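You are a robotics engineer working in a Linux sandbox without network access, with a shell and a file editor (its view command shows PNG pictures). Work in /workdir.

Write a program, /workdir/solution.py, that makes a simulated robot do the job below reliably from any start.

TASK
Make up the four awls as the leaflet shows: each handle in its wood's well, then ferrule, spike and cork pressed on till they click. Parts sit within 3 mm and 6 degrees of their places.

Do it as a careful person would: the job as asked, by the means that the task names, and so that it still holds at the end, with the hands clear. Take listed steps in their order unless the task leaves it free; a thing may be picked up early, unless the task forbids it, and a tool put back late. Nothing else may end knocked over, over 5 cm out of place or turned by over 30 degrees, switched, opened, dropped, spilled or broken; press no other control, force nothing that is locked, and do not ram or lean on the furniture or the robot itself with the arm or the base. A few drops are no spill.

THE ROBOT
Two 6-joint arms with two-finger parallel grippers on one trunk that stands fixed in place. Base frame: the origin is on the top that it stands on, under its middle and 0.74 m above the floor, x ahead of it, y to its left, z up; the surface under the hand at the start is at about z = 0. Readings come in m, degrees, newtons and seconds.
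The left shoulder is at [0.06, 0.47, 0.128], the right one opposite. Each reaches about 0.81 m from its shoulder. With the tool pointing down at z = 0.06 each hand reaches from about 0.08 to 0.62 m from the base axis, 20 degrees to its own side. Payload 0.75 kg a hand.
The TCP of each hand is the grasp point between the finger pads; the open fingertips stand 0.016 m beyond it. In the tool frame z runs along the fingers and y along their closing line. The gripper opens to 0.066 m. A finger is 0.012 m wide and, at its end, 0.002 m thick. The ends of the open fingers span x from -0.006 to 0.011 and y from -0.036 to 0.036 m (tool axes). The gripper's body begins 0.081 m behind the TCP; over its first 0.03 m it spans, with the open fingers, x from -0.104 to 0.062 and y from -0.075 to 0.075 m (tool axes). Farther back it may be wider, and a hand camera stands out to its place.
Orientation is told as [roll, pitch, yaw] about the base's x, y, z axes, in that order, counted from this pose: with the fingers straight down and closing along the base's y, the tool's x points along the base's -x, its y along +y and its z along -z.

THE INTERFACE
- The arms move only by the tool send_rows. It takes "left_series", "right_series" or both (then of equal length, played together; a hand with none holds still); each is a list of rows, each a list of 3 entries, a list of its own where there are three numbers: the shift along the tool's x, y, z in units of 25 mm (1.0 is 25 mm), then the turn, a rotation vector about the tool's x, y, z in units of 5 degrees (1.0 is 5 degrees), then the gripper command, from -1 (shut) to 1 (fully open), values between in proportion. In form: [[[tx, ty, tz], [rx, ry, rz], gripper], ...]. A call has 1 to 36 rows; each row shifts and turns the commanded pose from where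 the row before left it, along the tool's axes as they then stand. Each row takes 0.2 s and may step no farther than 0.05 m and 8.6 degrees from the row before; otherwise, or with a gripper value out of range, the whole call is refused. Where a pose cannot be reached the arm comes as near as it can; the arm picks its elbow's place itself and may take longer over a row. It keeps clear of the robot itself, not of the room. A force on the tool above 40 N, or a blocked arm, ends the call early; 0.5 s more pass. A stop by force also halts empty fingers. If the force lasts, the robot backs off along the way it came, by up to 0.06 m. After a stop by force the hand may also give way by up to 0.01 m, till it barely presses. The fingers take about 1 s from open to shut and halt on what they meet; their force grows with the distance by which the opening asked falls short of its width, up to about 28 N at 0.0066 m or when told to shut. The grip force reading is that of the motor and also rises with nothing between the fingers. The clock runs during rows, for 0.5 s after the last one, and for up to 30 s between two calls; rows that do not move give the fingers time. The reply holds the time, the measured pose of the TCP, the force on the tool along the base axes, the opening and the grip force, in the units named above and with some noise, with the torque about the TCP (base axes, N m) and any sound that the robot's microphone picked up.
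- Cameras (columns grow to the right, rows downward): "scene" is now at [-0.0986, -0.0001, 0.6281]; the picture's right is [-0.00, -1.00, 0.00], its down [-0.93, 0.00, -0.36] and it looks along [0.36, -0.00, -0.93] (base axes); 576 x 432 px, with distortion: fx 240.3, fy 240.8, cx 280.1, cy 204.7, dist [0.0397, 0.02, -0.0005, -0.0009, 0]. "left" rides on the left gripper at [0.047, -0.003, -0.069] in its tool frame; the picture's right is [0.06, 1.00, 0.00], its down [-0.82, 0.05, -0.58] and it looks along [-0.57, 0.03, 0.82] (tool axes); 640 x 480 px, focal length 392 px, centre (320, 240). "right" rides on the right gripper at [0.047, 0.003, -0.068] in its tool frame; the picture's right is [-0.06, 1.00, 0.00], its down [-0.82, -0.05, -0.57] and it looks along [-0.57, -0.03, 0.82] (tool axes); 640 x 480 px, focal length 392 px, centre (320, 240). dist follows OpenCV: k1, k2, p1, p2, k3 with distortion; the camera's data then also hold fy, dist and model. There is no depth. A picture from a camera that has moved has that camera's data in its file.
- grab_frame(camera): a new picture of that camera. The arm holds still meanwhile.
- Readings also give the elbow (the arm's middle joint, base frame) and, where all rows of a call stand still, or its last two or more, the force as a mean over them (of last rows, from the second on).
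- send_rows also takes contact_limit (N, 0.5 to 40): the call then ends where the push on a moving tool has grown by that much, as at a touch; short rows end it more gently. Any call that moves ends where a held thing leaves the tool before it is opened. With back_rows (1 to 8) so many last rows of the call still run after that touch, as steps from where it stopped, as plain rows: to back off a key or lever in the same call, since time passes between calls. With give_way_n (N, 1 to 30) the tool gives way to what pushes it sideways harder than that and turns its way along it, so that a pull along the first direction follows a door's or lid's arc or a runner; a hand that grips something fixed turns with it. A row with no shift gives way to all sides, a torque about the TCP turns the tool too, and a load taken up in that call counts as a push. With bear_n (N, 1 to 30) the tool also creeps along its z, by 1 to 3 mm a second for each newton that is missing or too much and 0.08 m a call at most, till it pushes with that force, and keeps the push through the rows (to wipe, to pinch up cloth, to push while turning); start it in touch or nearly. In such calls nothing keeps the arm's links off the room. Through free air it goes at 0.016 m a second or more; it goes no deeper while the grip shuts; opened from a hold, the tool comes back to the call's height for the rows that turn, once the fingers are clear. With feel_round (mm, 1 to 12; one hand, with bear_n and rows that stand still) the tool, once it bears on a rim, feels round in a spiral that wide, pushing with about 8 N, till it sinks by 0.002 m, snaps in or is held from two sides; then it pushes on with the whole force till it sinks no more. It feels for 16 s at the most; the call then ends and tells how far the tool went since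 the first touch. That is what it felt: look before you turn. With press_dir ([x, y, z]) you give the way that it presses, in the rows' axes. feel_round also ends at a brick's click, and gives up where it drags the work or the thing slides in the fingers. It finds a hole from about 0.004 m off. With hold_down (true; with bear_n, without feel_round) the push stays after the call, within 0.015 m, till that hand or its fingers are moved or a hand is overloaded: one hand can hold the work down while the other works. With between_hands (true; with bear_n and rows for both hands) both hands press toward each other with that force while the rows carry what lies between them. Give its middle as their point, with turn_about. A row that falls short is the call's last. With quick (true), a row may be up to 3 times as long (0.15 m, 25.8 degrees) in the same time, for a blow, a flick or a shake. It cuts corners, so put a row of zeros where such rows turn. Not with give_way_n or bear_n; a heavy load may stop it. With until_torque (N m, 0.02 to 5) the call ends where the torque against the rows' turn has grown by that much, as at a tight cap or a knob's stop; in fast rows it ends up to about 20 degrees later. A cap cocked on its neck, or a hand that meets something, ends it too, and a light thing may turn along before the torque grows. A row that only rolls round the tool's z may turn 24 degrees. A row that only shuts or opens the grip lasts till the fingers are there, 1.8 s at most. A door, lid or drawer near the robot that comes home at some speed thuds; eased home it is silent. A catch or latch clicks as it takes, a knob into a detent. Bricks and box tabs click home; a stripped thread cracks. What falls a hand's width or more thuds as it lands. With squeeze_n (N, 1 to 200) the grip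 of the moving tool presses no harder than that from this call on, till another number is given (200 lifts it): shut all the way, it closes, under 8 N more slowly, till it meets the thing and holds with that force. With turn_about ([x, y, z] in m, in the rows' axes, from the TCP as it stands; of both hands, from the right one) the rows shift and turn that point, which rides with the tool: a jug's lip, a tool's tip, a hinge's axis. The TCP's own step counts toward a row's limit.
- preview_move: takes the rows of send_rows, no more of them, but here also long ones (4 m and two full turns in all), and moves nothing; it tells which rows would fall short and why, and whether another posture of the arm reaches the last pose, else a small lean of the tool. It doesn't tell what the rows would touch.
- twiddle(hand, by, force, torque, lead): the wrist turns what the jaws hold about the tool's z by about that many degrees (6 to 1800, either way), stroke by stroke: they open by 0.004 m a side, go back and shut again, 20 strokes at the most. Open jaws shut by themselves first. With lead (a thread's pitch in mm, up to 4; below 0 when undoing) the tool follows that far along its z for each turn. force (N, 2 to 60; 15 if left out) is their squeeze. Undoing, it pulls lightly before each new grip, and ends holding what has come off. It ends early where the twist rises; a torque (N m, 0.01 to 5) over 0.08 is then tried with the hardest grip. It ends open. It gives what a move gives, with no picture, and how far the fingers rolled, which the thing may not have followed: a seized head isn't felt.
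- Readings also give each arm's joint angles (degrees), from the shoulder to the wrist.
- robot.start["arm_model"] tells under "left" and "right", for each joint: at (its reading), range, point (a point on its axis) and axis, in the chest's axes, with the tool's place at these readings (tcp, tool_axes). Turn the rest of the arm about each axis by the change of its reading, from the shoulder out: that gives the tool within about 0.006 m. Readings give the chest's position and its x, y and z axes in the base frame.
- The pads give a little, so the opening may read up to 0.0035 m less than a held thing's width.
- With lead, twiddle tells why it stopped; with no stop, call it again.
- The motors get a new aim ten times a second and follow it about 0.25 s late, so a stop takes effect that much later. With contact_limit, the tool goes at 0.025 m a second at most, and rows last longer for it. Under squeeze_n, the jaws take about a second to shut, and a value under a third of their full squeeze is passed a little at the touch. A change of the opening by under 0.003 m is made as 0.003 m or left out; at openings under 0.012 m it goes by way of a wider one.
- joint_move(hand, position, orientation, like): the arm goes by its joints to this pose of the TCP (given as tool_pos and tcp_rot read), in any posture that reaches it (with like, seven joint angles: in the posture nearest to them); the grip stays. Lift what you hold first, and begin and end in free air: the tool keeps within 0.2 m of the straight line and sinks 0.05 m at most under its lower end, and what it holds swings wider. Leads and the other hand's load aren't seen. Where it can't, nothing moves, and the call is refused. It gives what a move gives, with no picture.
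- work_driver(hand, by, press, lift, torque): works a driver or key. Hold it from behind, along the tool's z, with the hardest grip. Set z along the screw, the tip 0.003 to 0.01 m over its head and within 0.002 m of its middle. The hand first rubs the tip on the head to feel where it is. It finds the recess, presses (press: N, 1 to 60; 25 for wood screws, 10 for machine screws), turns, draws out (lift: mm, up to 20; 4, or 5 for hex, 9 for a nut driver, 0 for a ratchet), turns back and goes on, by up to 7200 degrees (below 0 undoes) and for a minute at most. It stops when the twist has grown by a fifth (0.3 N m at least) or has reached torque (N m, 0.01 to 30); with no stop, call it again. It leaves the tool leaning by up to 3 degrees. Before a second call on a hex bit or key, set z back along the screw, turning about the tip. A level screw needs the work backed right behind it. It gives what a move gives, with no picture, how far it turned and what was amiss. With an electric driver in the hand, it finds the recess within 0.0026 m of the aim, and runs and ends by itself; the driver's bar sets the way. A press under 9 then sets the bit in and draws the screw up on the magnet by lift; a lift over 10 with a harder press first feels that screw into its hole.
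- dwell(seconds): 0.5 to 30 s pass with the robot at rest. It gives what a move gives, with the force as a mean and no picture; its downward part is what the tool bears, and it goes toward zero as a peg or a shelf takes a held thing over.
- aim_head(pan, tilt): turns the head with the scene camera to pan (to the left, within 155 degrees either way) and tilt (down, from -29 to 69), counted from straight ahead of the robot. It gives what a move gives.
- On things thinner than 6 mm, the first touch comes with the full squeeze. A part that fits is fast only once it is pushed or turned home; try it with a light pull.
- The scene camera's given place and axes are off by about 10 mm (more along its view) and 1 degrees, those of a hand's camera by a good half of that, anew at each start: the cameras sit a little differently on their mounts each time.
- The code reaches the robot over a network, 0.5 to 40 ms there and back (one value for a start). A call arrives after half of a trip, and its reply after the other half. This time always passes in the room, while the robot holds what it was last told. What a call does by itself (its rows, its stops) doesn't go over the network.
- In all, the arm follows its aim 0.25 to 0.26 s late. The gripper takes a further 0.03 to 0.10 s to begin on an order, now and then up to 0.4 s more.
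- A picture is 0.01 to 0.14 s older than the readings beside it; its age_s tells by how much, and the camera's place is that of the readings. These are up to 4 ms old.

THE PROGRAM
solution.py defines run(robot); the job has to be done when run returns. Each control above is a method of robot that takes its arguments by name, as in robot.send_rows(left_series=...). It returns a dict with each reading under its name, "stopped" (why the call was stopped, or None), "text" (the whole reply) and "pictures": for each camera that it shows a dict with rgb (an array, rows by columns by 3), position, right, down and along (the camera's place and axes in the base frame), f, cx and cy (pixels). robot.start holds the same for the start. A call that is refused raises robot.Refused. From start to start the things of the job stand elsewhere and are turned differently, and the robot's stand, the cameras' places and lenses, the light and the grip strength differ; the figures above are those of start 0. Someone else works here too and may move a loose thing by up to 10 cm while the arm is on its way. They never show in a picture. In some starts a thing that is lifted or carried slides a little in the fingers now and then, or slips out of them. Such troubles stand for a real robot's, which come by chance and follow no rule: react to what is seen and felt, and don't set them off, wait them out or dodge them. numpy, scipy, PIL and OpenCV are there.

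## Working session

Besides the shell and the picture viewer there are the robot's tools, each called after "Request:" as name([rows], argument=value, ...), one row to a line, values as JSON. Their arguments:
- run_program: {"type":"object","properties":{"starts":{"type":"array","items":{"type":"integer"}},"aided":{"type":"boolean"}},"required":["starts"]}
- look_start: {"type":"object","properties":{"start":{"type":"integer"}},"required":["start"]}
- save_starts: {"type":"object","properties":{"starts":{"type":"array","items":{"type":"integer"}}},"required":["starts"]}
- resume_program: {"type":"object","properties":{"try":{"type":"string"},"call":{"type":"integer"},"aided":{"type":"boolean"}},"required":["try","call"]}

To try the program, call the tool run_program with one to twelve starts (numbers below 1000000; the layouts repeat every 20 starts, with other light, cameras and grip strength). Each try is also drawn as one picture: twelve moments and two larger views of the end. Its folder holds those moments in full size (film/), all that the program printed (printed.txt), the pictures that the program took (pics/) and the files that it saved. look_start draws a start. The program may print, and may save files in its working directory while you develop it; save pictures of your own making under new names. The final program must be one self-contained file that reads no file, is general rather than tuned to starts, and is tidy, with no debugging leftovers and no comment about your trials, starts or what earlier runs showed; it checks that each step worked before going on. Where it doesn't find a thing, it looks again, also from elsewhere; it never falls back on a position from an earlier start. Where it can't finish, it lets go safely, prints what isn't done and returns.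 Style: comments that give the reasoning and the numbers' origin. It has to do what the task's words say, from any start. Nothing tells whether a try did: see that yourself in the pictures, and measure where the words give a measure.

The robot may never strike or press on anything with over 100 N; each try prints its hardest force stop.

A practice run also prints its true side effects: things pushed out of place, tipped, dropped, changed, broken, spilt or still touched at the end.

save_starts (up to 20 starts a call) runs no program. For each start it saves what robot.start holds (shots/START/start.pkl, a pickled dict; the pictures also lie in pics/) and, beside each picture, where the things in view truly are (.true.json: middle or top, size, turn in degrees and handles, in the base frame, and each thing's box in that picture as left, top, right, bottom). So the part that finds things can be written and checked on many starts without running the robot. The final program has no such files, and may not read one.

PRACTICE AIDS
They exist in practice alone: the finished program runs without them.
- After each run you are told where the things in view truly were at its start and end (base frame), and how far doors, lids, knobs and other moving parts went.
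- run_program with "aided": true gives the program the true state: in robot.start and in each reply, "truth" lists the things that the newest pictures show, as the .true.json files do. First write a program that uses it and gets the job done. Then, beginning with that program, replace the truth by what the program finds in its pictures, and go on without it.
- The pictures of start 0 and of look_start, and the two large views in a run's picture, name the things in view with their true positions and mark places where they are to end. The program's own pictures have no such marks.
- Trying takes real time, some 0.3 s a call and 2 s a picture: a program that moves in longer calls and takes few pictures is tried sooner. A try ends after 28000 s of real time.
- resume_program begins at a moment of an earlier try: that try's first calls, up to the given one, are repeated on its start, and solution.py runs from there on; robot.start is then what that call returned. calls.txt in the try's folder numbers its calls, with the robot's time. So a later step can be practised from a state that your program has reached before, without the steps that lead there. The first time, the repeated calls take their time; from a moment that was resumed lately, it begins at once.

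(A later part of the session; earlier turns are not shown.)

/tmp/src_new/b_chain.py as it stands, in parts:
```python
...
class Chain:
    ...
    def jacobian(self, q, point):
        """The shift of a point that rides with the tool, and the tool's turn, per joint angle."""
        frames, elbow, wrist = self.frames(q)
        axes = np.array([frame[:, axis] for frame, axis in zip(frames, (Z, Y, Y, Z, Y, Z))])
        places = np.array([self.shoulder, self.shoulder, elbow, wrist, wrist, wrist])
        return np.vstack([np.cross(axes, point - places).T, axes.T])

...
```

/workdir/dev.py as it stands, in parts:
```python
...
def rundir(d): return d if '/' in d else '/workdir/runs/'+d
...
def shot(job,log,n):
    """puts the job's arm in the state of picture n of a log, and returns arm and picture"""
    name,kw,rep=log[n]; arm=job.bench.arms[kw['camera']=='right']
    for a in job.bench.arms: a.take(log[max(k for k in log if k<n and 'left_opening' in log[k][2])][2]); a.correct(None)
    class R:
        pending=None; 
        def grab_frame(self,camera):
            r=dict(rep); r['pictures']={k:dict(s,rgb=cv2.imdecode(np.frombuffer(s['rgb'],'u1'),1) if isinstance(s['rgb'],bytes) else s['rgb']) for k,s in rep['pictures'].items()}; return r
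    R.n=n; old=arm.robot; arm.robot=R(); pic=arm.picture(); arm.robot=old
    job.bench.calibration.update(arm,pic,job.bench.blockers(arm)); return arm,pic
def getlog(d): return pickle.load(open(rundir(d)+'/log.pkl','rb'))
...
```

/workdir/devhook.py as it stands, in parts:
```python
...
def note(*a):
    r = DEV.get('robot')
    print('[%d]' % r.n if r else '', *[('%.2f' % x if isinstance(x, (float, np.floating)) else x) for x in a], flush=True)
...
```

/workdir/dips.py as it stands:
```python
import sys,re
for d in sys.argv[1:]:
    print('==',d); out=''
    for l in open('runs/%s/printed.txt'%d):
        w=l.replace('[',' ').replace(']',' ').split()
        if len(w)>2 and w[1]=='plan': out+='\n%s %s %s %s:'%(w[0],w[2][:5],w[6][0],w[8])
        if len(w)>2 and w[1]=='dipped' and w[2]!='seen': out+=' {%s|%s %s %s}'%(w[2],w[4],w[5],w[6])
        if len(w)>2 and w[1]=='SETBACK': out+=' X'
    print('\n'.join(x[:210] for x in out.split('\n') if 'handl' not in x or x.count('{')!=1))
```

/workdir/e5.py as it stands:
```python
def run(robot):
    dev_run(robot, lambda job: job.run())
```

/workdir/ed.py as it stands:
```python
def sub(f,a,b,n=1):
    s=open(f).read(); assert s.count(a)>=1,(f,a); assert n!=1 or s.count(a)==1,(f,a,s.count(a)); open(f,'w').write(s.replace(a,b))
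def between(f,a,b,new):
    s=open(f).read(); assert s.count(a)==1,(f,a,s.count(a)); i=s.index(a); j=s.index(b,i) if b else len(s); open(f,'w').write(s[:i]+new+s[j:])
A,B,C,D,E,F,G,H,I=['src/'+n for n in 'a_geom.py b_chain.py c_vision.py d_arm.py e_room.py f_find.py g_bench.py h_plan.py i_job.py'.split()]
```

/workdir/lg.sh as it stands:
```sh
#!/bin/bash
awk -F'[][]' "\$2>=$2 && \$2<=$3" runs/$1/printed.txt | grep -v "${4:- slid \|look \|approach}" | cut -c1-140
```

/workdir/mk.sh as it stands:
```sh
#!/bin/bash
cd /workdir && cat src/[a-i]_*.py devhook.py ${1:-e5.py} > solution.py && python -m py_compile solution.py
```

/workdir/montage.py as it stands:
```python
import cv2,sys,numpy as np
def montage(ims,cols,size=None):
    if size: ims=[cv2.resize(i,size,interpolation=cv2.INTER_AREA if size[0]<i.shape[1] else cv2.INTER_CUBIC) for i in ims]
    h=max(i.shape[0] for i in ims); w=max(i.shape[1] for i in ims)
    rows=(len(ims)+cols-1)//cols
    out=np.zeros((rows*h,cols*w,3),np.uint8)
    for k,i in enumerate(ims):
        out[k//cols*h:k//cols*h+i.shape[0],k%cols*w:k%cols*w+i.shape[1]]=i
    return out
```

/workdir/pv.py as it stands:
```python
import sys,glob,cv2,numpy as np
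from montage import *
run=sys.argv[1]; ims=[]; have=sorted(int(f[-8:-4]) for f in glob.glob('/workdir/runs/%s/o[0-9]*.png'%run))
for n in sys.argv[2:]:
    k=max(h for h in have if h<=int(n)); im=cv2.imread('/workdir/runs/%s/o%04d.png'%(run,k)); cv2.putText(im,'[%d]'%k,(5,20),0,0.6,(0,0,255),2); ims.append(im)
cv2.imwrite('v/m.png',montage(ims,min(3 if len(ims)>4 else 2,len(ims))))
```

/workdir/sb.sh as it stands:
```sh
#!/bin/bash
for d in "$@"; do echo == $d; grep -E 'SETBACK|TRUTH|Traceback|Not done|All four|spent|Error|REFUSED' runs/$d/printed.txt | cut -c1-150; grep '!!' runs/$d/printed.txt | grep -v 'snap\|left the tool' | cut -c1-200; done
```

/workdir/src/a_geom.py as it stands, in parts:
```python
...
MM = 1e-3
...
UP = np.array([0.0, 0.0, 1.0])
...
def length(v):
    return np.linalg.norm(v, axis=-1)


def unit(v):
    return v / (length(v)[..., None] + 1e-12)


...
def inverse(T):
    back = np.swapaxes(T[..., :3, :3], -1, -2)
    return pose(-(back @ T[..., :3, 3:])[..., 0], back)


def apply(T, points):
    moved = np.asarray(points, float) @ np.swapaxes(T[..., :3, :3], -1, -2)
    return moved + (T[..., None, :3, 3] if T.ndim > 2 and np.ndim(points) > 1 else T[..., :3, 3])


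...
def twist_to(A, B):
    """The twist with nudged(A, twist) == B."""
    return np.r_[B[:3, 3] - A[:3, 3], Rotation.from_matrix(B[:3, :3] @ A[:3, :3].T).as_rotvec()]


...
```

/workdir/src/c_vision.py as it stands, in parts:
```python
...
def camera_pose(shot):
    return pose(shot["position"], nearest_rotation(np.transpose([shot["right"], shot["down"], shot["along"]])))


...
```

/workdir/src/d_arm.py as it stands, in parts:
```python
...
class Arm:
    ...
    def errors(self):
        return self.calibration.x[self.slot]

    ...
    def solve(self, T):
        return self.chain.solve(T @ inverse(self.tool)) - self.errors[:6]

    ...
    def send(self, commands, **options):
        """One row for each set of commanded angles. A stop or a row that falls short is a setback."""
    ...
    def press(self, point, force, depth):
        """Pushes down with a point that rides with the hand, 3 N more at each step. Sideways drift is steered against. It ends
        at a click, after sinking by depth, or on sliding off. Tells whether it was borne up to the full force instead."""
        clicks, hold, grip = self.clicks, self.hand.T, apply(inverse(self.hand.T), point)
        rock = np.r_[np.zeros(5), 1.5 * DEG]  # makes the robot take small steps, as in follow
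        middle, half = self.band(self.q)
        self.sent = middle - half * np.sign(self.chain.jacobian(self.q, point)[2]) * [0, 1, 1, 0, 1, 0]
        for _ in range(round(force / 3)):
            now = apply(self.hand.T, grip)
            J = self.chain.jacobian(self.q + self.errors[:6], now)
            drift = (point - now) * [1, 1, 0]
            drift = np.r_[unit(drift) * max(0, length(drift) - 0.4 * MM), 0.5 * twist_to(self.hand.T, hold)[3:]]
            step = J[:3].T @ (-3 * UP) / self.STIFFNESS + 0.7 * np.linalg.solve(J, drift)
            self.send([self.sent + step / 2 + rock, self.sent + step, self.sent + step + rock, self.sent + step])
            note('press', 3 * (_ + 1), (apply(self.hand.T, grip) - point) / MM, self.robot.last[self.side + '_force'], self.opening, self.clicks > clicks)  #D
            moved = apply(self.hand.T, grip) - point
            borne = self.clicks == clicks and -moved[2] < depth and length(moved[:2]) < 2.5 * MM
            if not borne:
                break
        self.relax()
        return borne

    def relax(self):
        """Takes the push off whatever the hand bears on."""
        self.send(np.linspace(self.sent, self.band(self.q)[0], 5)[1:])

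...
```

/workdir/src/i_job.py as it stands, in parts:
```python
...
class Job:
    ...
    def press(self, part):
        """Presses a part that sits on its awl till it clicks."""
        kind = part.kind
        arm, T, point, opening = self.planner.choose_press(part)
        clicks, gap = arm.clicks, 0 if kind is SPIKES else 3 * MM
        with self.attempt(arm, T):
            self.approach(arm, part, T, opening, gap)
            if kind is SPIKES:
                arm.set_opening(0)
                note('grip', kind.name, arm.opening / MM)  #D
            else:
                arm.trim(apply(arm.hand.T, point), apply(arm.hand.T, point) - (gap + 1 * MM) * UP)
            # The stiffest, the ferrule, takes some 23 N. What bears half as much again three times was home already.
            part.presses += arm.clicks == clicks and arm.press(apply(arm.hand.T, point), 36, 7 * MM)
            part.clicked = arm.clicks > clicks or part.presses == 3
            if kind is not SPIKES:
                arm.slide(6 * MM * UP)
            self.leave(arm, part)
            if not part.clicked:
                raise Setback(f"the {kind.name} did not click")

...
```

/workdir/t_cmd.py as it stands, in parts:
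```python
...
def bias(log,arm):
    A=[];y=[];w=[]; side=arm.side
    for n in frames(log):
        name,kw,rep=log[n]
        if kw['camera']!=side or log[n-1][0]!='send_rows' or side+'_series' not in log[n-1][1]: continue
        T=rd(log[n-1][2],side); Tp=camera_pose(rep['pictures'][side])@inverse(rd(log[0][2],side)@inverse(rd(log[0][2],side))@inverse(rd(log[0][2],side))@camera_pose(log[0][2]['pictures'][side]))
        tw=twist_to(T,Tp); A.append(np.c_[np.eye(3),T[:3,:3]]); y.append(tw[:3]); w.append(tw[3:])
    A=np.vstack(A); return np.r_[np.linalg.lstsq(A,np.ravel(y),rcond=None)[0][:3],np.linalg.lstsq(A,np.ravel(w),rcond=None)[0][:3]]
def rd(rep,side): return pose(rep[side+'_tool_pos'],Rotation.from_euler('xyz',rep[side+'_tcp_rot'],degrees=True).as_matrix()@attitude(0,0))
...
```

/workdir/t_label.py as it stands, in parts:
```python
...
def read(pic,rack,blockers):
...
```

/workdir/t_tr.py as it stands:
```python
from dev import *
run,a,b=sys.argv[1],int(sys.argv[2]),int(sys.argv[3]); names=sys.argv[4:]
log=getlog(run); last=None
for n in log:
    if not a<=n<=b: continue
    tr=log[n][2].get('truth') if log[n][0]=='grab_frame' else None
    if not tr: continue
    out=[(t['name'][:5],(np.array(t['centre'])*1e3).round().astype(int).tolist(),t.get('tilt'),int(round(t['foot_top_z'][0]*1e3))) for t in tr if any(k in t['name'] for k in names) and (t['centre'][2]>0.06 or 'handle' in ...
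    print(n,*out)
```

```bash
cd /workdir && ./lg.sh 036_start8 222 268 | cut -c1-125; python t_tr.py 036_start8 236 256 ferrule; ./lg.sh 036_start8 604 616 | cut -c1-125
```

```text
[222] held 0.95 [-0.0 -0.1  0.5  0.3 -0.0 -0.0]
[222] dipped seen [-0.5  0.1 -5.9]
[223] lowered [-0.7 -0.1  5.2] [0.3, -1.5, 0.4]
[224] felt [-0.1 -0.6  8.6] [0.5, -1.3, 1.5]
[225] felt [-0.1 -0.2  8.5] [-0.3, 1.6, 1.9]
[226] felt [ 0.1 -0.2  8.4] [-0.4, -0.4, 3.5]
[230] base 0.87 part 0.94 [ 0.0 -0.3 66.2] [-0.0  0.1]
[230] see ferrule 0.94
[230] press plan left 0.05 0.00
[230] press plan right 0.55 15.00
[233] base 0.95 part 0.99 [ 0.0 -0.4 66.2] [-0.1 -0.0]
[233] see ferrule 0.99
[235] base 0.94 part 0.98 [ 0.0 -0.3 66.3] [-0.1 -0.1]
[235] see ferrule 0.98
[236] trim [ 0.7  0.4 -0.8]
[238] press 3 [ 0.4 -0.5 -0.5] [2.9, -4.4, 15.1] 0.01 False
[239] press 6 [ 0.0  0.4 -0.5] [1.5, -2.5, 13.2] 0.01 False
[240] press 9 [-0.2  0.5 -1.1] [0.6, -1.1, 16.2] 0.01 False
[241] press 12 [-0.3  1.0 -1.1] [-0.1, 0.3, 14.7] 0.01 False
[242] press 15 [-0.2  0.8 -1.2] [-0.1, 1.7, 19.8] 0.01 False
[243] press 18 [-0.5  0.8 -1.4] [2.5, -3.9, 24.1] 0.01 False
[244] !! None snap
[244] press 21 [ 0.3  1.2 -1.9] [1.7, -2.1, 26.3] 0.01 True
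[245] !! stopped in row 4 (left hand): the held thing left the tool; the commanded pose is now the measured one None
[245] SETBACK stopped in row 4 (left hand): the held thing left the tool; the commanded pose is now the measured one
[248] press plan left 0.82 5.00
[248] press plan right 0.95 15.00
[251] base 0.97 part 0.99 [-0.0 -0.2 66.4] [-0.0  0.2]
[251] see ferrule 0.99
[253] base 0.95 part 0.98 [ 0.0 -0.2 66.4] [-0.1  0.5]
[253] see ferrule 0.98
[254] trim [-0.5 -0.6  0.9]
[256] press 3 [ 0.4  0.3 -0.4] [2.1, -3.1, 10.4] 0.01 False
[257] press 6 [ 0.7  0.4 -0.6] [2.6, -3.3, 13.8] 0.01 False
[258] press 9 [ 0.3  0.5 -0.6] [1.6, -3.2, 15.2] 0.01 False
[259] press 12 [ 0.3  1.2 -0.6] [1.7, -1.6, 17.8] 0.01 False
[260] press 15 [ 0.3  0.8 -0.7] [3.7, -5.4, 23.2] 0.01 False
[261] press 18 [ 0.1  0.9 -0.8] [2.6, -2.9, 24.6] 0.01 False
[262] press 21 [ 0.4  1.1 -0.8] [3.5, -4.7, 26.1] 0.01 False
[263] press 24 [ 0.3  1.0 -0.9] [6.5, -8.8, 33.9] 0.01 False
[264] press 27 [ 0.3  1.0 -0.9] [5.8, -6.7, 35.4] 0.01 False
[265] press 30 [ 0.1  1.3 -0.9] [3.9, -4.4, 33.2] 0.01 False
[266] press 33 [ 0.0  1.3 -0.9] [5.3, -6.7, 37.1] 0.01 False
[267] !! stopped in row 3 (left hand): the force on the tool passed its limit at 41 N (the readings are from after the stop);
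[267] SETBACK stopped in row 3 (left hand): the force on the tool passed its limit at 41 N (the readings are from after the s
251 ('brass', [318, 58, 83], 0, 76)
253 ('brass', [318, 58, 83], 0, 76)
[604] costs [1.8 1.9 2.6 2.0 6.5 6.8 5.6 6.6 9.3 9.4 8.5 9.4 3.4 3.4 2.1 3.1] 224
[604] plan cork [437.9  48.9   8.3] left 9.38 -100 to [317.8 121.7]
[607] see cork 0.99
[609] see cork 0.98
[610] trim [-0.2 -0.2 -0.6]
[611] grip cork 15.30
[614] held 0.94 [-0.1  0.3  1.5  0.1 -0.1  0.3]
[614] stop False [184.4 150.9   8.7] [ 0.3  1.0 -0.0] 6.47 q [-71.3  24.2 105.7   7.4  56.1  36.4]
[615] !! stopped in row 21 (left hand): the held thing left the tool; the commanded pose is now the measured one thud
[615] SETBACK stopped in row 21 (left hand): the held thing left the tool; the commanded pose is now the measured one
```

```bash
cd /workdir && cat > t_click.py <<'EOF'
import sys,re,glob,collections
res=collections.defaultdict(list)
for f in sorted(glob.glob('runs/03[4-9]*/printed.txt')+glob.glob('runs/0[4-9]*/printed.txt')):
    kind=None
    for l in open(f):
        w=l.replace('[',' ').replace(']',' ').replace(',',' ').split()
        if len(w)>2 and w[1]=='see': kind=w[2]
        if len(w)>9 and w[1]=='press' and w[2]!='plan':
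            F=[float(x) for x in w[6:9]]
            if w[-1]=='True': res[kind].append((int(w[2]),round(max(prev,sum(x*x for x in F)**.5))))
            prev=sum(x*x for x in F)**.5 if w[-1]!='True' else 0
for k,v in res.items(): print(k,len(v),'steps',sorted(collections.Counter(a for a,b in v).items()),'\n   force',sorted(b for a,b in v))
EOF
python t_click.py
```

```text
ferrule 47 steps [(15, 11), (18, 26), (21, 6), (24, 4)] 
   force [20, 20, 20, 21, 21, 21, 21, 21, 21, 21, 21, 21, 22, 22, 22, 22, 22, 23, 23, 23, 23, 23, 23, 23, 23, 24, 24, 24, 24, 25, 25, 25, 25, 25, 25, 25, 26, 26, 26, 26, 26, 27, 27, 27, 27, 28, 32]
spike 40 steps [(6, 9), (9, 17), (12, 12), (18, 1), (24, 1)] 
   force [11, 11, 12, 13, 13, 14, 14, 14, 14, 15, 15, 15, 15, 15, 15, 16, 16, 16, 16, 16, 16, 16, 17, 17, 17, 17, 18, 18, 18, 19, 19, 19, 20, 20, 21, 21, 21, 22, 25, 27]
cork 35 steps [(6, 1), (9, 10), (12, 17), (15, 6), (18, 1)] 
   force [12, 13, 13, 14, 14, 14, 14, 15, 15, 15, 16, 16, 16, 16, 16, 16, 16, 17, 17, 17, 18, 18, 18, 18, 18, 19, 19, 19, 20, 20, 20, 20, 22, 22, 23]
```

```bash
cd /workdir && cat > /tmp/e4.py <<'EOF'
from ed import *
between(D,"        for _ in range(round(force / 3)):","    def relax(self):","""        borne = False
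        with suppress(Setback):  # the robot stops by itself at 40 N, or if the part gets away from the fingers
            for _ in range(round(force / 3)):
                now = apply(self.hand.T, grip)
                J = self.chain.jacobian(self.q + self.errors[:6], now)
                drift = (point - now) * [1, 1, 0]
                drift = np.r_[unit(drift) * max(0, length(drift) - 0.4 * MM), 0.5 * twist_to(self.hand.T, hold)[3:]]
                step = J[:3].T @ (-3 * UP) / self.STIFFNESS + 0.7 * np.linalg.solve(J, drift)
                self.send([self.sent + step / 2 + rock, self.sent + step, self.sent + step + rock, self.sent + step])
                note('press', 3 * (_ + 1), (apply(self.hand.T, grip) - point) / MM, self.robot.last[self.side + '_force'], self.opening, self.clicks > clicks)  #D
                moved = apply(self.hand.T, grip) - point
                borne = self.clicks == clicks and -moved[2] < depth and length(moved[:2]) < 2.5 * MM
                if not borne:
                    break
            self.relax()
        return borne

""")
sub(I,"""            # The stiffest, the ferrule, takes some 23 N. What bears half as much again three times was home already.
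            part.presses += arm.clicks == clicks and arm.press(apply(arm.hand.T, point), 36, 7 * MM)
            part.clicked = arm.clicks > clicks or part.presses == 3
""","""            # The stiffest, the ferrule, takes 15 to 24 N on top of the joints' friction. What bears 30 N twice was home already.
            part.presses += arm.clicks == clicks and arm.press(apply(arm.hand.T, point), 30, 7 * MM)
            part.clicked = arm.clicks > clicks or part.presses == 2
""")
EOF
python /tmp/e4.py && ./mk.sh e5.py && python - <<'EOF'
from dev import *
log=getlog('036_start8')
for n in (613,615): print(n,log[n][2]['left_tool_pos'],log[n][2]['t'],len(log[n][1]['left_series']))
EOF
```

```text
613 [0.4367, 0.0576, 0.0665] 1096.9 10
615 [0.191, 0.1697, 0.0674] 1102.2 23
```

Request:
run_program(starts=[4,5,7,9,11,12], aided=true)

```text
start 4: the program ran to its end; ended at 1556 s after 815 calls; force stops 0; side effects: none; picture: runs/037_start4/film.png
truly, at the start (base frame, m): blackwood handle middle [0.371, 0.37, 0.04], turned 41.0 degrees; boxwood handle middle [0.172, 0.138, 0.04], turned 85.0 degrees; padauk handle middle [0.015, 0.144, 0.04], turned -132.0 degrees; purpleheart handle middle [0.295, 0.307, 0.04], turned 160.0 degrees; brass ferrule middle [0.377, 0.074, 0.007], turned 132.0 degrees; steel spike middle [0.227, -0.166, 0.052], turned 83.0 degrees; cork guard middle [0.039, -0.21, 0.008], turned -43.0 degrees; brass ferrule middle [0.178, -0.029, 0.007], turned -111.0 degrees; steel spike middle [0.222, -0.205, 0.052], turned 83.0 degrees; cork guard middle [0.282, -0.123, 0.008], turned 177.0 degrees; brass ferrule middle [0.311, 0.367, 0.007], turned -20.0 degrees; steel spike middle [0.217, -0.245, 0.052], turned 83.0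 degrees; cork guard middle [0.383, 0.121, 0.008], turned 107.0 degrees; brass ferrule middle [0.134, 0.286, 0.007], turned 88.0 degrees; steel spike middle [0.212, -0.285, 0.052], turned 83.0 degrees; cork guard middle [0.349, -0.043, 0.008], turned 133.0 degrees
truly, at the end (base frame, m): blackwood handle middle [0.268, 0.186, 0.05], turned -11.0 degrees; boxwood handle middle [0.268, 0.122, 0.05], turned 96.0 degrees; padauk handle middle [0.268, 0.058, 0.05], turned -119.0 degrees; purpleheart handle middle [0.268, -0.006, 0.05], turned 130.0 degrees; brass ferrule middle [0.268, 0.058, 0.083], turned 162.0 degrees; steel spike middle [0.268, 0.186, 0.112], turned 125.0 degrees; cork guard middle [0.268, 0.058, 0.153], turned -20.0 degrees; brass ferrule middle [0.268, -0.006, 0.083], turned 149.0 degrees; cork guard middle [0.268, -0.006, 0.153], turned -137.0 degrees; brass ferrule middle [0.268, 0.186, 0.083], turned -50.0 degrees; cork guard middle [0.268, 0.186, 0.153], turned 25.0 degrees; brass ferrule middle [0.268, 0.122, 0.083], turned 99.0 degrees; steel spike middle [0.268, 0.122, 0.112], turned 49.0 degrees; cork guard middle [0.268, 0.122, 0.153], turned 29.0 degrees; star knob middle [0.23, -0.52, 0.012], turned 90.0 degrees; padauk segment middle [0.225, -0.625, 0.011], turned -93.0 degrees

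start 5: the program ran to its end; ended at 1555 s after 824 calls; force stops 0; side effects: none; picture: runs/037_start5/film.png
truly, at the start (base frame, m): blackwood handle middle [0.187, 0.273, 0.04], turned -124.0 degrees; boxwood handle middle [0.231, 0.01, 0.04], turned -136.0 degrees; padauk handle middle [0.446, 0.432, 0.04], turned 145.0 degrees; purpleheart handle middle [0.393, 0.293, 0.04], turned -149.0 degrees; brass ferrule middle [0.464, 0.246, 0.007], turned 140.0 degrees; steel spike middle [0.417, -0.28, 0.052], turned 93.0 degrees; cork guard middle [0.11, -0.152, 0.008], turned -109.0 degrees; brass ferrule middle [0.363, 0.225, 0.007], turned -56.0 degrees; steel spike middle [0.419, -0.32, 0.052], turned 93.0 degrees; cork guard middle [0.482, -0.086, 0.008], turned -27.0 degrees; brass ferrule middle [0.278, 0.127, 0.007], turned -18.0 degrees; steel spike middle [0.421, -0.36, 0.052], turned 93.0 degrees; cork guard middle [0.316, -0.2, 0.008], turned 135.0 degrees; brass ferrule middle [0.438, 0.03, 0.007], turned 92.0 degrees; steel spike middle [0.422, -0.4, 0.052], turned 93.0 degrees; cork guard middle [0.263, -0.257, 0.008], turned 74.0 degrees
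truly, at the end (base frame, m): blackwood handle middle [0.368, 0.086, 0.05], turned -110.0 degrees; boxwood handle middle [0.368, 0.022, 0.05], turned -123.0 degrees; padauk handle middle [0.368, -0.042, 0.05], turned 96.0 degrees; purpleheart handle middle [0.368, -0.106, 0.05], turned 151.0 degrees; brass ferrule middle [0.368, -0.042, 0.083], turned 127.0 degrees; cork guard middle [0.368, 0.022, 0.153], turned -151.0 degrees; brass ferrule middle [0.368, 0.086, 0.083], turned -66.0 degrees; cork guard middle [0.368, 0.086, 0.153], turned 48.0 degrees; brass ferrule middle [0.368, 0.022, 0.083], turned -45.0 degrees; steel spike middle [0.368, 0.022, 0.112], turned 99.0 degrees; cork guard middle [0.368, -0.042, 0.153], turned -95.0 degrees; brass ferrule middle [0.368, -0.106, 0.083], turned 152.0 degrees; steel spike middle [0.368, 0.086, 0.112], turned 111.0 degrees; cork guard middle [0.368, -0.106, 0.153], turned -87.0 degrees; star knob middle [0.33, -0.62, 0.012], turned 90.0 degrees; drilled spike block middle [0.417, -0.341, 0.014], turned -88.0 degrees

start 7: the program ran to its end; ended at 1494 s after 801 calls; force stops 0; side effects: none; picture: runs/037_start7/film.png
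truly, at the start (base frame, m): blackwood handle middle [0.106, 0.21, 0.04], turned 97.0 degrees; boxwood handle middle [0.233, 0.41, 0.04], turned -36.0 degrees; padauk handle middle [0.358, 0.32, 0.04], turned -109.0 degrees; purpleheart handle middle [0.258, 0.346, 0.04], turned 37.0 degrees; brass ferrule middle [0.182, 0.078, 0.007], turned -108.0 degrees; steel spike middle [0.371, -0.07, 0.052], turned 65.0 degrees; cork guard middle [0.325, -0.313, 0.008], turned 98.0 degrees; brass ferrule middle [0.053, 0.21, 0.007], turned 64.0 degrees; steel spike middle [0.354, -0.106, 0.052], turned 65.0 degrees; cork guard middle [0.282, -0.25, 0.008], turned 30.0 degrees; brass ferrule middle [0.049, 0.064, 0.007], turned 168.0 degrees; steel spike middle [0.337, -0.143, 0.052], turned 65.0 degrees; cork guard middle [0.332, -0.001, 0.008], turned -39.0 degrees; brass ferrule middle [0.391, 0.17, 0.007], turned 4.0 degrees; steel spike middle [0.32, -0.179, 0.052], turned 65.0 degrees; cork guard middle [0.35, -0.242, 0.008], turned -141.0 degrees
truly, at the end (base frame, m): blackwood handle middle [0.268, 0.236, 0.05], turned 165.0 degrees; boxwood handle middle [0.268, 0.172, 0.05], turned -73.0 degrees; padauk handle middle [0.268, 0.108, 0.05], turned -126.0 degrees; purpleheart handle middle [0.268, 0.044, 0.05], turned 10.0 degrees; brass ferrule middle [0.268, 0.236, 0.083], turned 18.0 degrees; steel spike middle [0.268, 0.236, 0.112], turned 80.0 degrees; cork guard middle [0.268, 0.044, 0.153], turned -50.0 degrees; brass ferrule middle [0.268, 0.172, 0.083], turned -15.0 degrees; steel spike middle [0.268, 0.172, 0.112], turned 107.0 degrees; cork guard middle [0.268, 0.172, 0.153], turned -83.0 degrees; brass ferrule middle [0.268, 0.044, 0.083], turned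 -154.0 degrees; steel spike middle [0.268, 0.044, 0.112], turned 89.0 degrees; cork guard middle [0.268, 0.236, 0.153], turned 17.0 degrees; brass ferrule middle [0.268, 0.108, 0.083], turned -94.0 degrees; cork guard middle [0.268, 0.108, 0.153], turned -95.0 degrees; star knob middle [0.23, -0.47, 0.012], turned 90.0 degrees

start 9: the program ran to its end; ended at 1751 s after 913 calls; force stops 0; side effects: none; picture: runs/037_start9/film.png
truly, at the start (base frame, m): blackwood handle middle [0.402, 0.29, 0.04], turned -149.0 degrees; boxwood handle middle [0.153, 0.329, 0.04], turned -172.0 degrees; padauk handle middle [0.244, 0.329, 0.04], turned -123.0 degrees; purpleheart handle middle [0.46, 0.075, 0.04], turned -101.0 degrees; brass ferrule middle [0.46, 0.393, 0.007], turned 6.0 degrees; steel spike middle [0.458, -0.167, 0.052], turned 63.0 degrees; cork guard middle [0.124, -0.199, 0.008], turned 99.0 degrees; brass ferrule middle [0.152, 0.07, 0.007], turned -75.0 degrees; steel spike middle [0.44, -0.203, 0.052], turned 63.0 degrees; cork guard middle [0.559, -0.313, 0.008], turned -30.0 degrees; brass ferrule middle [0.18, 0.114, 0.007], turned 125.0 degrees; steel spike middle [0.422, -0.239, 0.052], turned 63.0 degrees; cork guard middle [0.225, -0.096, 0.008], turned 14.0 degrees; brass ferrule middle [0.436, 0.236, 0.007], turned 69.0 degrees; steel spike middle [0.404, -0.274, 0.052], turned 63.0 degrees; cork guard middle [0.493, -0.009, 0.008], turned 118.0 degrees
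truly, at the end (base frame, m): blackwood handle middle [0.368, 0.186, 0.05], turned -157.0 degrees; boxwood handle middle [0.368, 0.122, 0.05], turned -162.0 degrees; padauk handle middle [0.368, 0.058, 0.05], turned -135.0 degrees; purpleheart handle middle [0.368, -0.006, 0.05], turned -118.0 degrees; brass ferrule middle [0.368, 0.122, 0.083], turned -34.0 degrees; steel spike middle [0.368, 0.186, 0.112], turned 160.0 degrees; cork guard middle [0.368, -0.006, 0.153], turned 167.0 degrees; brass ferrule middle [0.368, -0.006, 0.083], turned 5.0 degrees; steel spike middle [0.368, -0.006, 0.112], turned 109.0 degrees; cork guard middle [0.368, 0.122, 0.153], turned -151.0 degrees; brass ferrule middle [0.368, 0.186, 0.083], turned 167.0 degrees; steel spike middle [0.368, 0.058, 0.112], turned 89.0 degrees; cork guard middle [0.368, 0.058, 0.153], turned -148.0 degrees; brass ferrule middle [0.368, 0.058, 0.083], turned 17.0 degrees; steel spike middle [0.368, 0.122, 0.112], turned 55.0 degrees; cork guard middle [0.368, 0.186, 0.153], turned 49.0 degrees

start 11: the program ran to its end; ended at 986 s after 548 calls; force stops 0; side effects: awl spike is still touched; picture: runs/037_start11/film.png
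truly, at the start (base frame, m): blackwood handle middle [0.282, 0.265, 0.04], turned 5.0 degrees; boxwood handle middle [0.442, 0.33, 0.04], turned 98.0 degrees; padauk handle middle [0.189, 0.314, 0.04], turned 84.0 degrees; purpleheart handle middle [0.473, 0.15, 0.04], turned 1.0 degrees; brass ferrule middle [0.277, 0.132, 0.007], turned -159.0 degrees; steel spike middle [0.439, -0.166, 0.052], turned 75.0 degrees; cork guard middle [0.19, 0.069, 0.008], turned -79.0 degrees; brass ferrule middle [0.281, 0.06, 0.007], turned -95.0 degrees; steel spike middle [0.428, -0.204, 0.052], turned 75.0 degrees; cork guard middle [0.35, -0.332, 0.008], turned 118.0 degrees; brass ferrule middle [0.266, 0.441, 0.007], turned 170.0 degrees; steel spike middle [0.418, -0.243, 0.052], turned 75.0 degrees; cork guard middle [0.418, -0.095, 0.008], turned 71.0 degrees; brass ferrule middle [0.44, 0.053, 0.007], turned 105.0 degrees; steel spike middle [0.408, -0.282, 0.052], turned 75.0 degrees; cork guard middle [0.246, -0.021, 0.008], turned 107.0 degrees
truly, at the end (base frame, m): blackwood handle middle [0.368, 0.186, 0.05], turned 4.0 degrees; boxwood handle middle [0.368, 0.122, 0.05], turned 70.0 degrees; padauk handle middle [0.368, 0.06, 0.051], turned 82.0 degrees; purpleheart handle middle [0.369, -0.004, 0.051], turned -20.0 degrees; brass ferrule middle [0.368, 0.186, 0.083], turned 179.0 degrees; steel spike middle [0.372, -0.01, 0.143], turned -129.0 degrees; cork guard middle [0.19, 0.069, 0.008], turned -79.0 degrees; brass ferrule middle [0.368, 0.063, 0.084], turned -125.0 degrees; steel spike middle [0.428, -0.205, 0.052], turned 75.0 degrees; cork guard middle [0.35, -0.332, 0.008], turned 118.0 degrees; brass ferrule middle [0.368, 0.122, 0.083],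 turned 130.0 degrees; steel spike middle [0.418, -0.243, 0.052], turned 75.0 degrees; cork guard middle [0.418, -0.095, 0.008], turned 71.0 degrees; brass ferrule middle [0.371, -0.002, 0.084], turned 163.0 degrees; steel spike middle [0.408, -0.282, 0.052], turned 75.0 degrees; cork guard middle [0.246, -0.021, 0.008], turned 107.0 degrees

start 12: the program ran to its end; ended at 1485 s after 793 calls; force stops 0; side effects: none; picture: runs/037_start12/film.png
truly, at the start (base frame, m): blackwood handle middle [0.555, 0.361, 0.04], turned -131.0 degrees; boxwood handle middle [0.204, 0.206, 0.04], turned 152.0 degrees; padauk handle middle [0.336, 0.469, 0.04], turned -163.0 degrees; purpleheart handle middle [0.226, 0.374, 0.04], turned 87.0 degrees; brass ferrule middle [0.153, 0.291, 0.007], turned 74.0 degrees; steel spike middle [0.381, -0.082, 0.052], turned 83.0 degrees; cork guard middle [0.225, -0.189, 0.008], turned 13.0 degrees; brass ferrule middle [0.365, 0.32, 0.007], turned 24.0 degrees; steel spike middle [0.376, -0.121, 0.052], turned 83.0 degrees; cork guard middle [0.198, -0.104, 0.008], turned 179.0 degrees; brass ferrule middle [0.272, -0.048, 0.007], turned -157.0 degrees; steel spike middle [0.371, -0.161, 0.052], turned 83.0 degrees; cork guard middle [0.137, -0.024, 0.008], turned -41.0 degrees; brass ferrule middle [0.307, 0.408, 0.007], turned 30.0 degrees; steel spike middle [0.366, -0.201, 0.052], turned 83.0 degrees; cork guard middle [0.186, -0.274, 0.008], turned -176.0 degrees
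truly, at the end (base frame, m): blackwood handle middle [0.318, 0.236, 0.05], turned 50.0 degrees; boxwood handle middle [0.318, 0.172, 0.05], turned 164.0 degrees; padauk handle middle [0.318, 0.108, 0.05], turned 150.0 degrees; purpleheart handle middle [0.318, 0.044, 0.05], turned 59.0 degrees; brass ferrule middle [0.318, 0.172, 0.083], turned 85.0 degrees; cork guard middle [0.318, 0.044, 0.153], turned -58.0 degrees; brass ferrule middle [0.318, 0.108, 0.083], turned 55.0 degrees; cork guard middle [0.318, 0.236, 0.153], turned 46.0 degrees; brass ferrule middle [0.318, 0.044, 0.083], turned -136.0 degrees; cork guard middle [0.318, 0.172, 0.153], turned -80.0 degrees; brass ferrule middle [0.318, 0.236, 0.083], turned 0.0 degrees; steel spike middle [0.318, 0.108, 0.112], turned 82.0 degrees; cork guard middle [0.318, 0.108, 0.153], turned 144.0 degrees; star knob middle [0.28, -0.47, 0.012], turned 90.0 degrees; padauk segment middle [0.275, -0.575, 0.011], turned -93.0 degrees; maple segment middle [0.2, -0.575, 0.011], turned -88.0 degrees
```

```bash
cd /workdir; ./sb.sh 037_start{4,5,7,9,11,12} | cut -c1-130; python dips.py 037_start{4,5,7,9,11,12} | grep '==\|} {\|X' | cut -c1-200
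```

```text
== 037_start4
All four awls are made up.
spent 1309 of 1468 s, cpu 130, calls 815, t 1556
== 037_start5
[278] SETBACK the ferrule was not seen
[278] TRUTH unmodelled brass ferrule [499.0 198.0   7.0] 0
[331] SETBACK the ferrule did not click
All four awls are made up.
spent 1320 of 1475 s, cpu 127, calls 824, t 1555
== 037_start7
All four awls are made up.
spent 1279 of 1424 s, cpu 121, calls 801, t 1494
== 037_start9
[687] SETBACK the cork did not click
[711] SETBACK the cork was not seen
[711] TRUTH unmodelled cork guard [ 591.0 -359.0    8.0] 91
[735] SETBACK an awl did not stand upright
[879] SETBACK the cork did not click
All four awls are made up.
spent 1468 of 1652 s, cpu 149, calls 913, t 1751
== 037_start11
[83] TRUTH unmodelled purpleheart handle [473.0 150.0  40.0] 0
[169] SETBACK the handle was not seen
[413] SETBACK the spike did not come to rest in its place
[436] SETBACK the spike did not come to rest in its place
[458] SETBACK the spike did not come to rest in its place
[478] SETBACK the spike did not come to rest in its place
[499] SETBACK the spike did not come to rest in its place
[508] SETBACK an awl did not stand upright
[527] SETBACK the spike did not come to rest in its place
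[548] SETBACK the spike did not come to rest in its place
Traceback (most recent call last):
Traceback (most recent call last):
spent 852 of 949 s, cpu 81, calls 548, t 986
== 037_start12
[282] TRUTH unmodelled drilled spike block [ 374.0 -141.0   14.0] 0
All four awls are made up.
spent 1248 of 1392 s, cpu 117, calls 793, t 1485
== 037_start4
== 037_start5
273 ferru l 20: X
284 ferru l 20: {0|-0.3 0.9 -10.0} X
== 037_start7
== 037_start9
639 cork r -60: {0|-0.4 0.1 -7.6} X
705 cork r 65: X
717 cork r 65: X
832 cork l -45: {0|-0.6 -0.3 -7.4} X
== 037_start11
166 handl l -150: X
387 spike r 50: {0|-0.0 -0.6 -5.5} X {0|0.7 -0.5 -5.2} X {0|-0.8 -0.2 -6.0} X {0|-0.5 1.0 -7.5} X {0|0.4 -0.4 -6.2} X X {0|-0.6 -1.1 -8.8} X {0|0.9 -0.9 -5.3} X
== 037_start12
```

```bash
cd /workdir && ./lg.sh 037_start11 399 413 | cut -c1-120; python t_tr.py 037_start11 403 416 spike "purpleheart"; python pv.py 037_start11 403 409 415
```

```text
[401] base None [  0.0  32.0 -22.2] [0.0 0.0]
[401] held 0.71 [ 0.2  0.3 -0.7 -0.2 -0.2  0.0]
[403] wedged? 0.74 0 [  0.1  30.4 -22.5] [2.3 3.2]
[403] base 0.74 [ -0.6  31.3 -22.1] [-0.1  0.1]
[403] held searched 0.63 0.64
[403] held 0.63 [ 0.1  0.1 -0.6 -0.2 -0.1  0.0]
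[403] line up [-0.2  2.1  2.8] axis [0.1 0.7]
[405] base 0.96 [ -0.3  31.4 -22.4] [-0.1  0.0]
[405] held searched 0.59 0.69
[405] held 0.59 [ 0.3  0.2 -0.5 -0.2 -0.2  0.0]
[405] line up [-0.4  0.2  1.7] axis [-0.2  0.1]
[406] felt [-0.0 -1.2  2.4] [2.1, 4.8, 0.5]
[407] felt [-0.0 -0.6  0.5] [-0.8, -2.3, 0.9]
[407] dipped 0 0.00 [-0.0 -0.6 -5.5] [-0.8, -2.3, 0.9]
[408] held searched 0.69 0.67
[408] held 0.69 [ 0.2  0.7 -0.7 -0.1 -0.1  0.0]
[408] dipped seen [ 0.1 -0.0 -5.4]
[409] lowered [ 2.4  3.6 18.4] [0.1, 0.8, 6.9]
[410] felt [ 0.9  1.0 25.4] [3.5, 5.3, 2.8]
[411] felt [-0.5  0.8 25.6] [-0.1, 1.4, 2.8]
[413] SETBACK the spike did not come to rest in its place
403 ('purpl', [368, -6, 50], 0, 10) ('steel', [368, 119, 144], 7, 98)
405 ('purpl', [368, -6, 50], 0, 10) ('steel', [368, 121, 144], 6, 98)
408 ('purpl', [368, -6, 50], 0, 10) ('steel', [368, 121, 136], 7, 90)
```

```bash
cd /workdir && ./lg.sh 037_start11 387 399 | cut -c1-120; python t_tr.py 037_start11 388 401 spike; cat pv.py; python pv.py 037_start11 398 405
```

```text
[387] base 0.90 part 0.95 [ 0.1 -0.0 66.1] [-0.2  0.1]
[387] see ferrule 0.95
[387] costs [2.6 3.3 3.3 2.5 5.6 5.6 5.6 5.6 3.7 3.7 3.7 3.7 2.0 4.1 2.8 1.9] 224
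[387] costs [4.9 5.0 5.0 4.9] 1
[387] plan spike [ 438.4 -172.6   53.5] right 4.89 50 to [371.9 181.2]
[391] base 0.88 part 0.82 [-0.0 59.8  6.0] [0.1 0.2]
[391] see spike 0.82
[393] base 0.86 part 0.81 [ 0.0 59.8  6.0] [ 0.2 -0.1]
[393] see spike 0.86
[394] trim [ 0.2 -1.2 -0.0]
[395] grip spike 3.60
[398] held searched 0.62 0.82
[398] held 0.82 [ 4.7 -2.3 -4.5 -3.0 -5.9 -0.0]
[398] stop False [371.1 117.5  66.0] [-0.0  0.0  1.0] 36.55 q [63.2 48.4 53.9 -3.1 33.8  8.5]
391
393
398 ('steel', [415, -154, 123], 0, 77)
401 ('steel', [355, 99, 189], 7, 143)
import sys,glob,cv2,numpy as np
from montage import *
run=sys.argv[1]; ims=[]; have=sorted(int(f[-8:-4]) for f in glob.glob('/workdir/runs/%s/o[0-9]*.png'%run))
for n in sys.argv[2:]:
    k=max(h for h in have if h<=int(n)); im=cv2.imread('/workdir/runs/%s/o%04d.png'%(run,k)); cv2.putText(im,'[%d]'%k,(5,20),0,0.6,(0,0,255),2); ims.append(im)
cv2.imwrite('v/m.png',montage(ims,min(3 if len(ims)>4 else 2,len(ims))))
```

View /workdir/v/m.png

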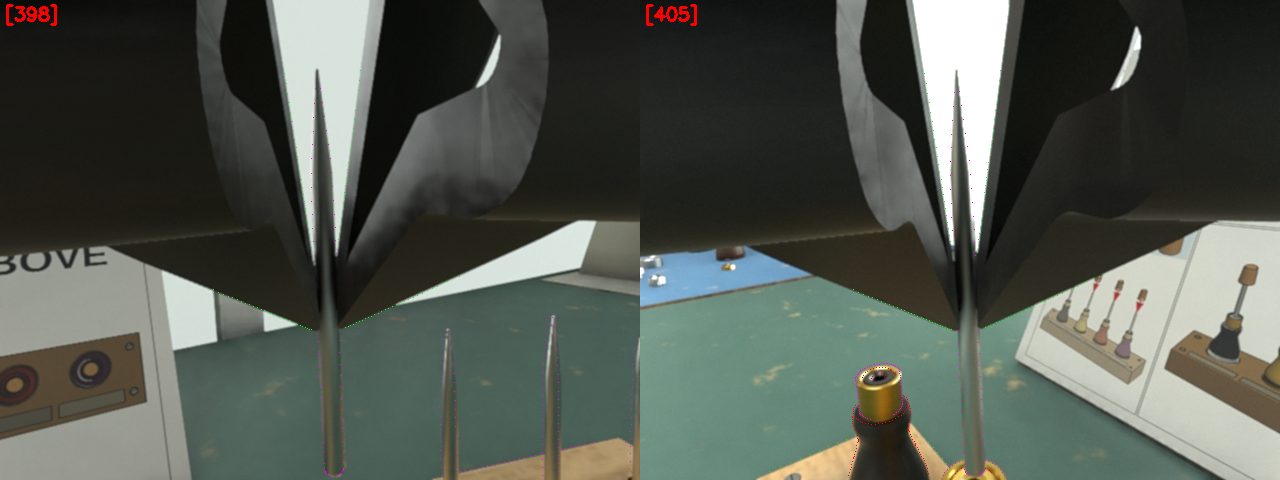

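```bash
cd /workdir && cat > t_slide.py <<'EOF'
from dev import *
from t_cmd import rd
import re
for run in sys.argv[1:]:
    log=getlog(run); txt=open(rundir(run)+'/printed.txt').read().split('\n'); grip=None; out=[]
    for l in txt:
        w=l.replace('[',' ').replace(']',' ').split()
        if len(w)<3 or not w[0].isdigit(): continue
        n=int(w[0])
        if w[1]=='grip': grip=(n,w[2]); first=None
        if w[1]=='held' and w[2]=='searched': out.append('%d %s srch %s>%s'%(n,grip[1],w[3],w[4]))
        if w[1]=='held' and w[2]!='searched' and grip:
            side=log[n][1]['camera']; C=camera_pose(log[n][2]['pictures'][side]); T=rd(log[max(k for k in log if k<n and 'left_opening' in log[k][2])][2],side)
            tr=[t for t in log[n][2].get('truth',[]) if grip[1] in t['name'] and 'block' not in t['name'] and length(T[:3,3]-t['centre'])<0.05]
            tw=np.array(w[3:9],float)
            if length(tw[:3])>2.5 or length(tw[3:])>3: out.append('%d %s est %s'%(n,grip[1],tw))
            if not tr: continue
            t=min(tr,key=lambda t:length(T[:3,3]-t['centre'])); p=apply(inverse(T),t['centre'])*1e3
            if first is None: first=p
            elif length(p-last)>4: out.append('%d %s TRUE jump %s tilt %s'%(n,grip[1],(p-last).round(0),t['tilt']))
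            last=p
    print('==',run,len(out)); print('\n'.join('   '+o for o in out[:7]))
EOF
timeout 550 python t_slide.py 036_start{1,3,8,10} 037_start{4,5,7,9,12} 035_start16 034_start{0,6,8} 2>&1 | cut -c1-100
```

```text
== 036_start1 10
   88 handle TRUE jump [ 2.00  3.00 -1.00] tilt 1
   115 handle TRUE jump [4.00 5.00 0.00] tilt 0
   350 ferrule TRUE jump [ 2.00  6.00 -1.00] tilt 0
   397 spike TRUE jump [-1.00 -2.00  4.00] tilt 1
   449 spike TRUE jump [-3.00  2.00 -2.00] tilt 1
   580 cork TRUE jump [ 0.00 -7.00 -6.00] tilt 1
   625 cork TRUE jump [1.00 4.00 2.00] tilt 0
== 036_start3 10
   255 ferrule TRUE jump [ 4.00 -2.00  1.00] tilt 1
   299 ferrule TRUE jump [  1.00 -15.00   4.00] tilt 1
   347 ferrule TRUE jump [-4.00 -3.00  5.00] tilt 0
   394 spike TRUE jump [-5.00 -2.00 -3.00] tilt 0
   436 spike TRUE jump [  3.00 -10.00  -3.00] tilt 1
   481 spike TRUE jump [ 2.00 -3.00 -3.00] tilt 1
   571 cork TRUE jump [ 2.00 -9.00 -9.00] tilt 0
== 036_start8 12
   98 handle srch 0.93>0.96
   98 handle est [ 0.50 -0.20 -4.20 -0.10 -0.30 -0.00]
   125 handle srch 0.92>0.93
   125 handle est [ 3.30 -1.50  0.70 -1.20 -2.50  0.00]
   157 handle srch 0.66>0.79
   157 handle est [-4.50  3.20  0.10  2.20  3.20  0.10]
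   185 handle TRUE jump [ 2.00  3.00 -3.00] tilt 0
== 036_start10 13
   215 ferrule TRUE jump [1.00 7.00 1.00] tilt 0
   312 ferrule TRUE jump [-2.00 12.00  1.00] tilt 0
   360 ferrule TRUE jump [-4.00 16.00  0.00] tilt 0
   407 spike TRUE jump [-12.00   2.00  -1.00] tilt 0
   449 spike TRUE jump [9.00 2.00 2.00] tilt 1
   545 spike TRUE jump [-0.00 -4.00  0.00] tilt 1
   589 cork TRUE jump [ -2.00  10.00 -16.00] tilt 1
== 037_start4 12
   308 ferrule TRUE jump [-9.00  2.00 -1.00] tilt 1
   355 ferrule TRUE jump [-0.00 -4.00  3.00] tilt 1
   403 cork TRUE jump [ 3.00 -4.00 -1.00] tilt 91
   492 spike TRUE jump [-11.00  -1.00   1.00] tilt 1
   540 spike TRUE jump [-3.00  5.00  3.00] tilt 1
   582 spike TRUE jump [-1.00  5.00  3.00] tilt 2
   628 cork TRUE jump [-4.00  6.00  1.00] tilt 1
== 037_start5 10
   85 handle TRUE jump [ 3.00  9.00 -0.00] tilt 0
   143 handle TRUE jump [ 3.00 -2.00 -3.00] tilt 0
   298 ferrule TRUE jump [ 2.00 -5.00 -1.00] tilt 1
   369 ferrule TRUE jump [ 7.00 -1.00  7.00] tilt 0
   438 spike TRUE jump [3.00 5.00 2.00] tilt 1
   528 spike TRUE jump [3.00 2.00 1.00] tilt 1
   619 cork TRUE jump [ 15.00 -13.00  -1.00] tilt 2
== 037_start7 18
   173 handle srch 0.88>0.91
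   173 handle est [-1.30  1.80 -2.00  1.70  1.20 -0.00]
   173 handle TRUE jump [-6.00  4.00  2.00] tilt 3
   201 ferrule TRUE jump [-4.00 10.00  1.00] tilt 0
   247 ferrule TRUE jump [5.00 8.00 2.00] tilt 1
   292 ferrule srch 0.69>0.69
   292 ferrule TRUE jump [ 6.00  3.00 -1.00] tilt 0
== 037_start9 11
   358 ferrule TRUE jump [-0.00 -4.00 -1.00] tilt 0
   405 cork TRUE jump [-0.00  4.00  1.00] tilt 91
   428 spike TRUE jump [10.00 -6.00 14.00] tilt 1
   437 spike srch 0.69>0.68
   474 spike TRUE jump [-7.00 -8.00 -4.00] tilt 1
   654 cork TRUE jump [  1.00 -19.00  -7.00] tilt 2
   733 cork TRUE jump [17.00  9.00  7.00] tilt 4
== 037_start12 9
   146 handle TRUE jump [ 3.00  5.00 -0.00] tilt 0
   177 handle TRUE jump [ 3.00 -1.00  3.00] tilt 0
   339 ferrule TRUE jump [ 2.00  4.00 -1.00] tilt 0
   473 spike TRUE jump [ 2.00 -6.00 -1.00] tilt 1
   560 cork TRUE jump [4.00 2.00 2.00] tilt 2
   605 cork TRUE jump [-0.00  8.00  1.00] tilt 0
   656 cork TRUE jump [  2.00 -10.00   1.00] tilt 92
== 035_start16 8
   285 ferrule TRUE jump [ 4.00  1.00 -0.00] tilt 0
   329 ferrule TRUE jump [-5.00  1.00 -1.00] tilt 1
   392 cork srch 0.67>0.79
   396 cork TRUE jump [-1.00 -4.00 -3.00] tilt 91
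   430 spike TRUE jump [ 4.00 -2.00  0.00] tilt 0
   634 cork TRUE jump [-10.00   8.00   3.00] tilt 1
   718 cork TRUE jump [ 1.00  6.00 -3.00] tilt 1
== 034_start0 5
   124 handle TRUE jump [-5.00 -1.00 -0.00] tilt 0
   131 handle srch 0.92>0.83
   131 handle est [ 1.90 -1.70  0.50 -0.10 -0.70  0.00]
   270 ferrule srch 0.47>0
   303 spike TRUE jump [ 4.00 -2.00 -1.00] tilt 1
== 034_start6 5
   91 handle srch 0.93>0.96
   91 handle est [-1.00  1.90 -4.80  1.60  0.90 -0.00]
   230 ferrule TRUE jump [-4.00  2.00  1.00] tilt 0
   488 cork TRUE jump [-2.00 -4.00 -0.00] tilt 1
   525 cork TRUE jump [-11.00   6.00   2.00] tilt 1
== 034_start8 15
   117 handle srch 0.68>0.98
   117 handle est [ 0.40  0.10 -4.20 -0.30 -0.70  0.00]
   138 handle TRUE jump [ 2.00  2.00 -3.00] tilt 0
   238 ferrule srch 0.38>0.97
   240 ferrule TRUE jump [3.00 4.00 1.00] tilt 0
   280 ferrule srch 0.79>1.00
   282 ferrule TRUE jump [3.00 4.00 2.00] tilt 1
```

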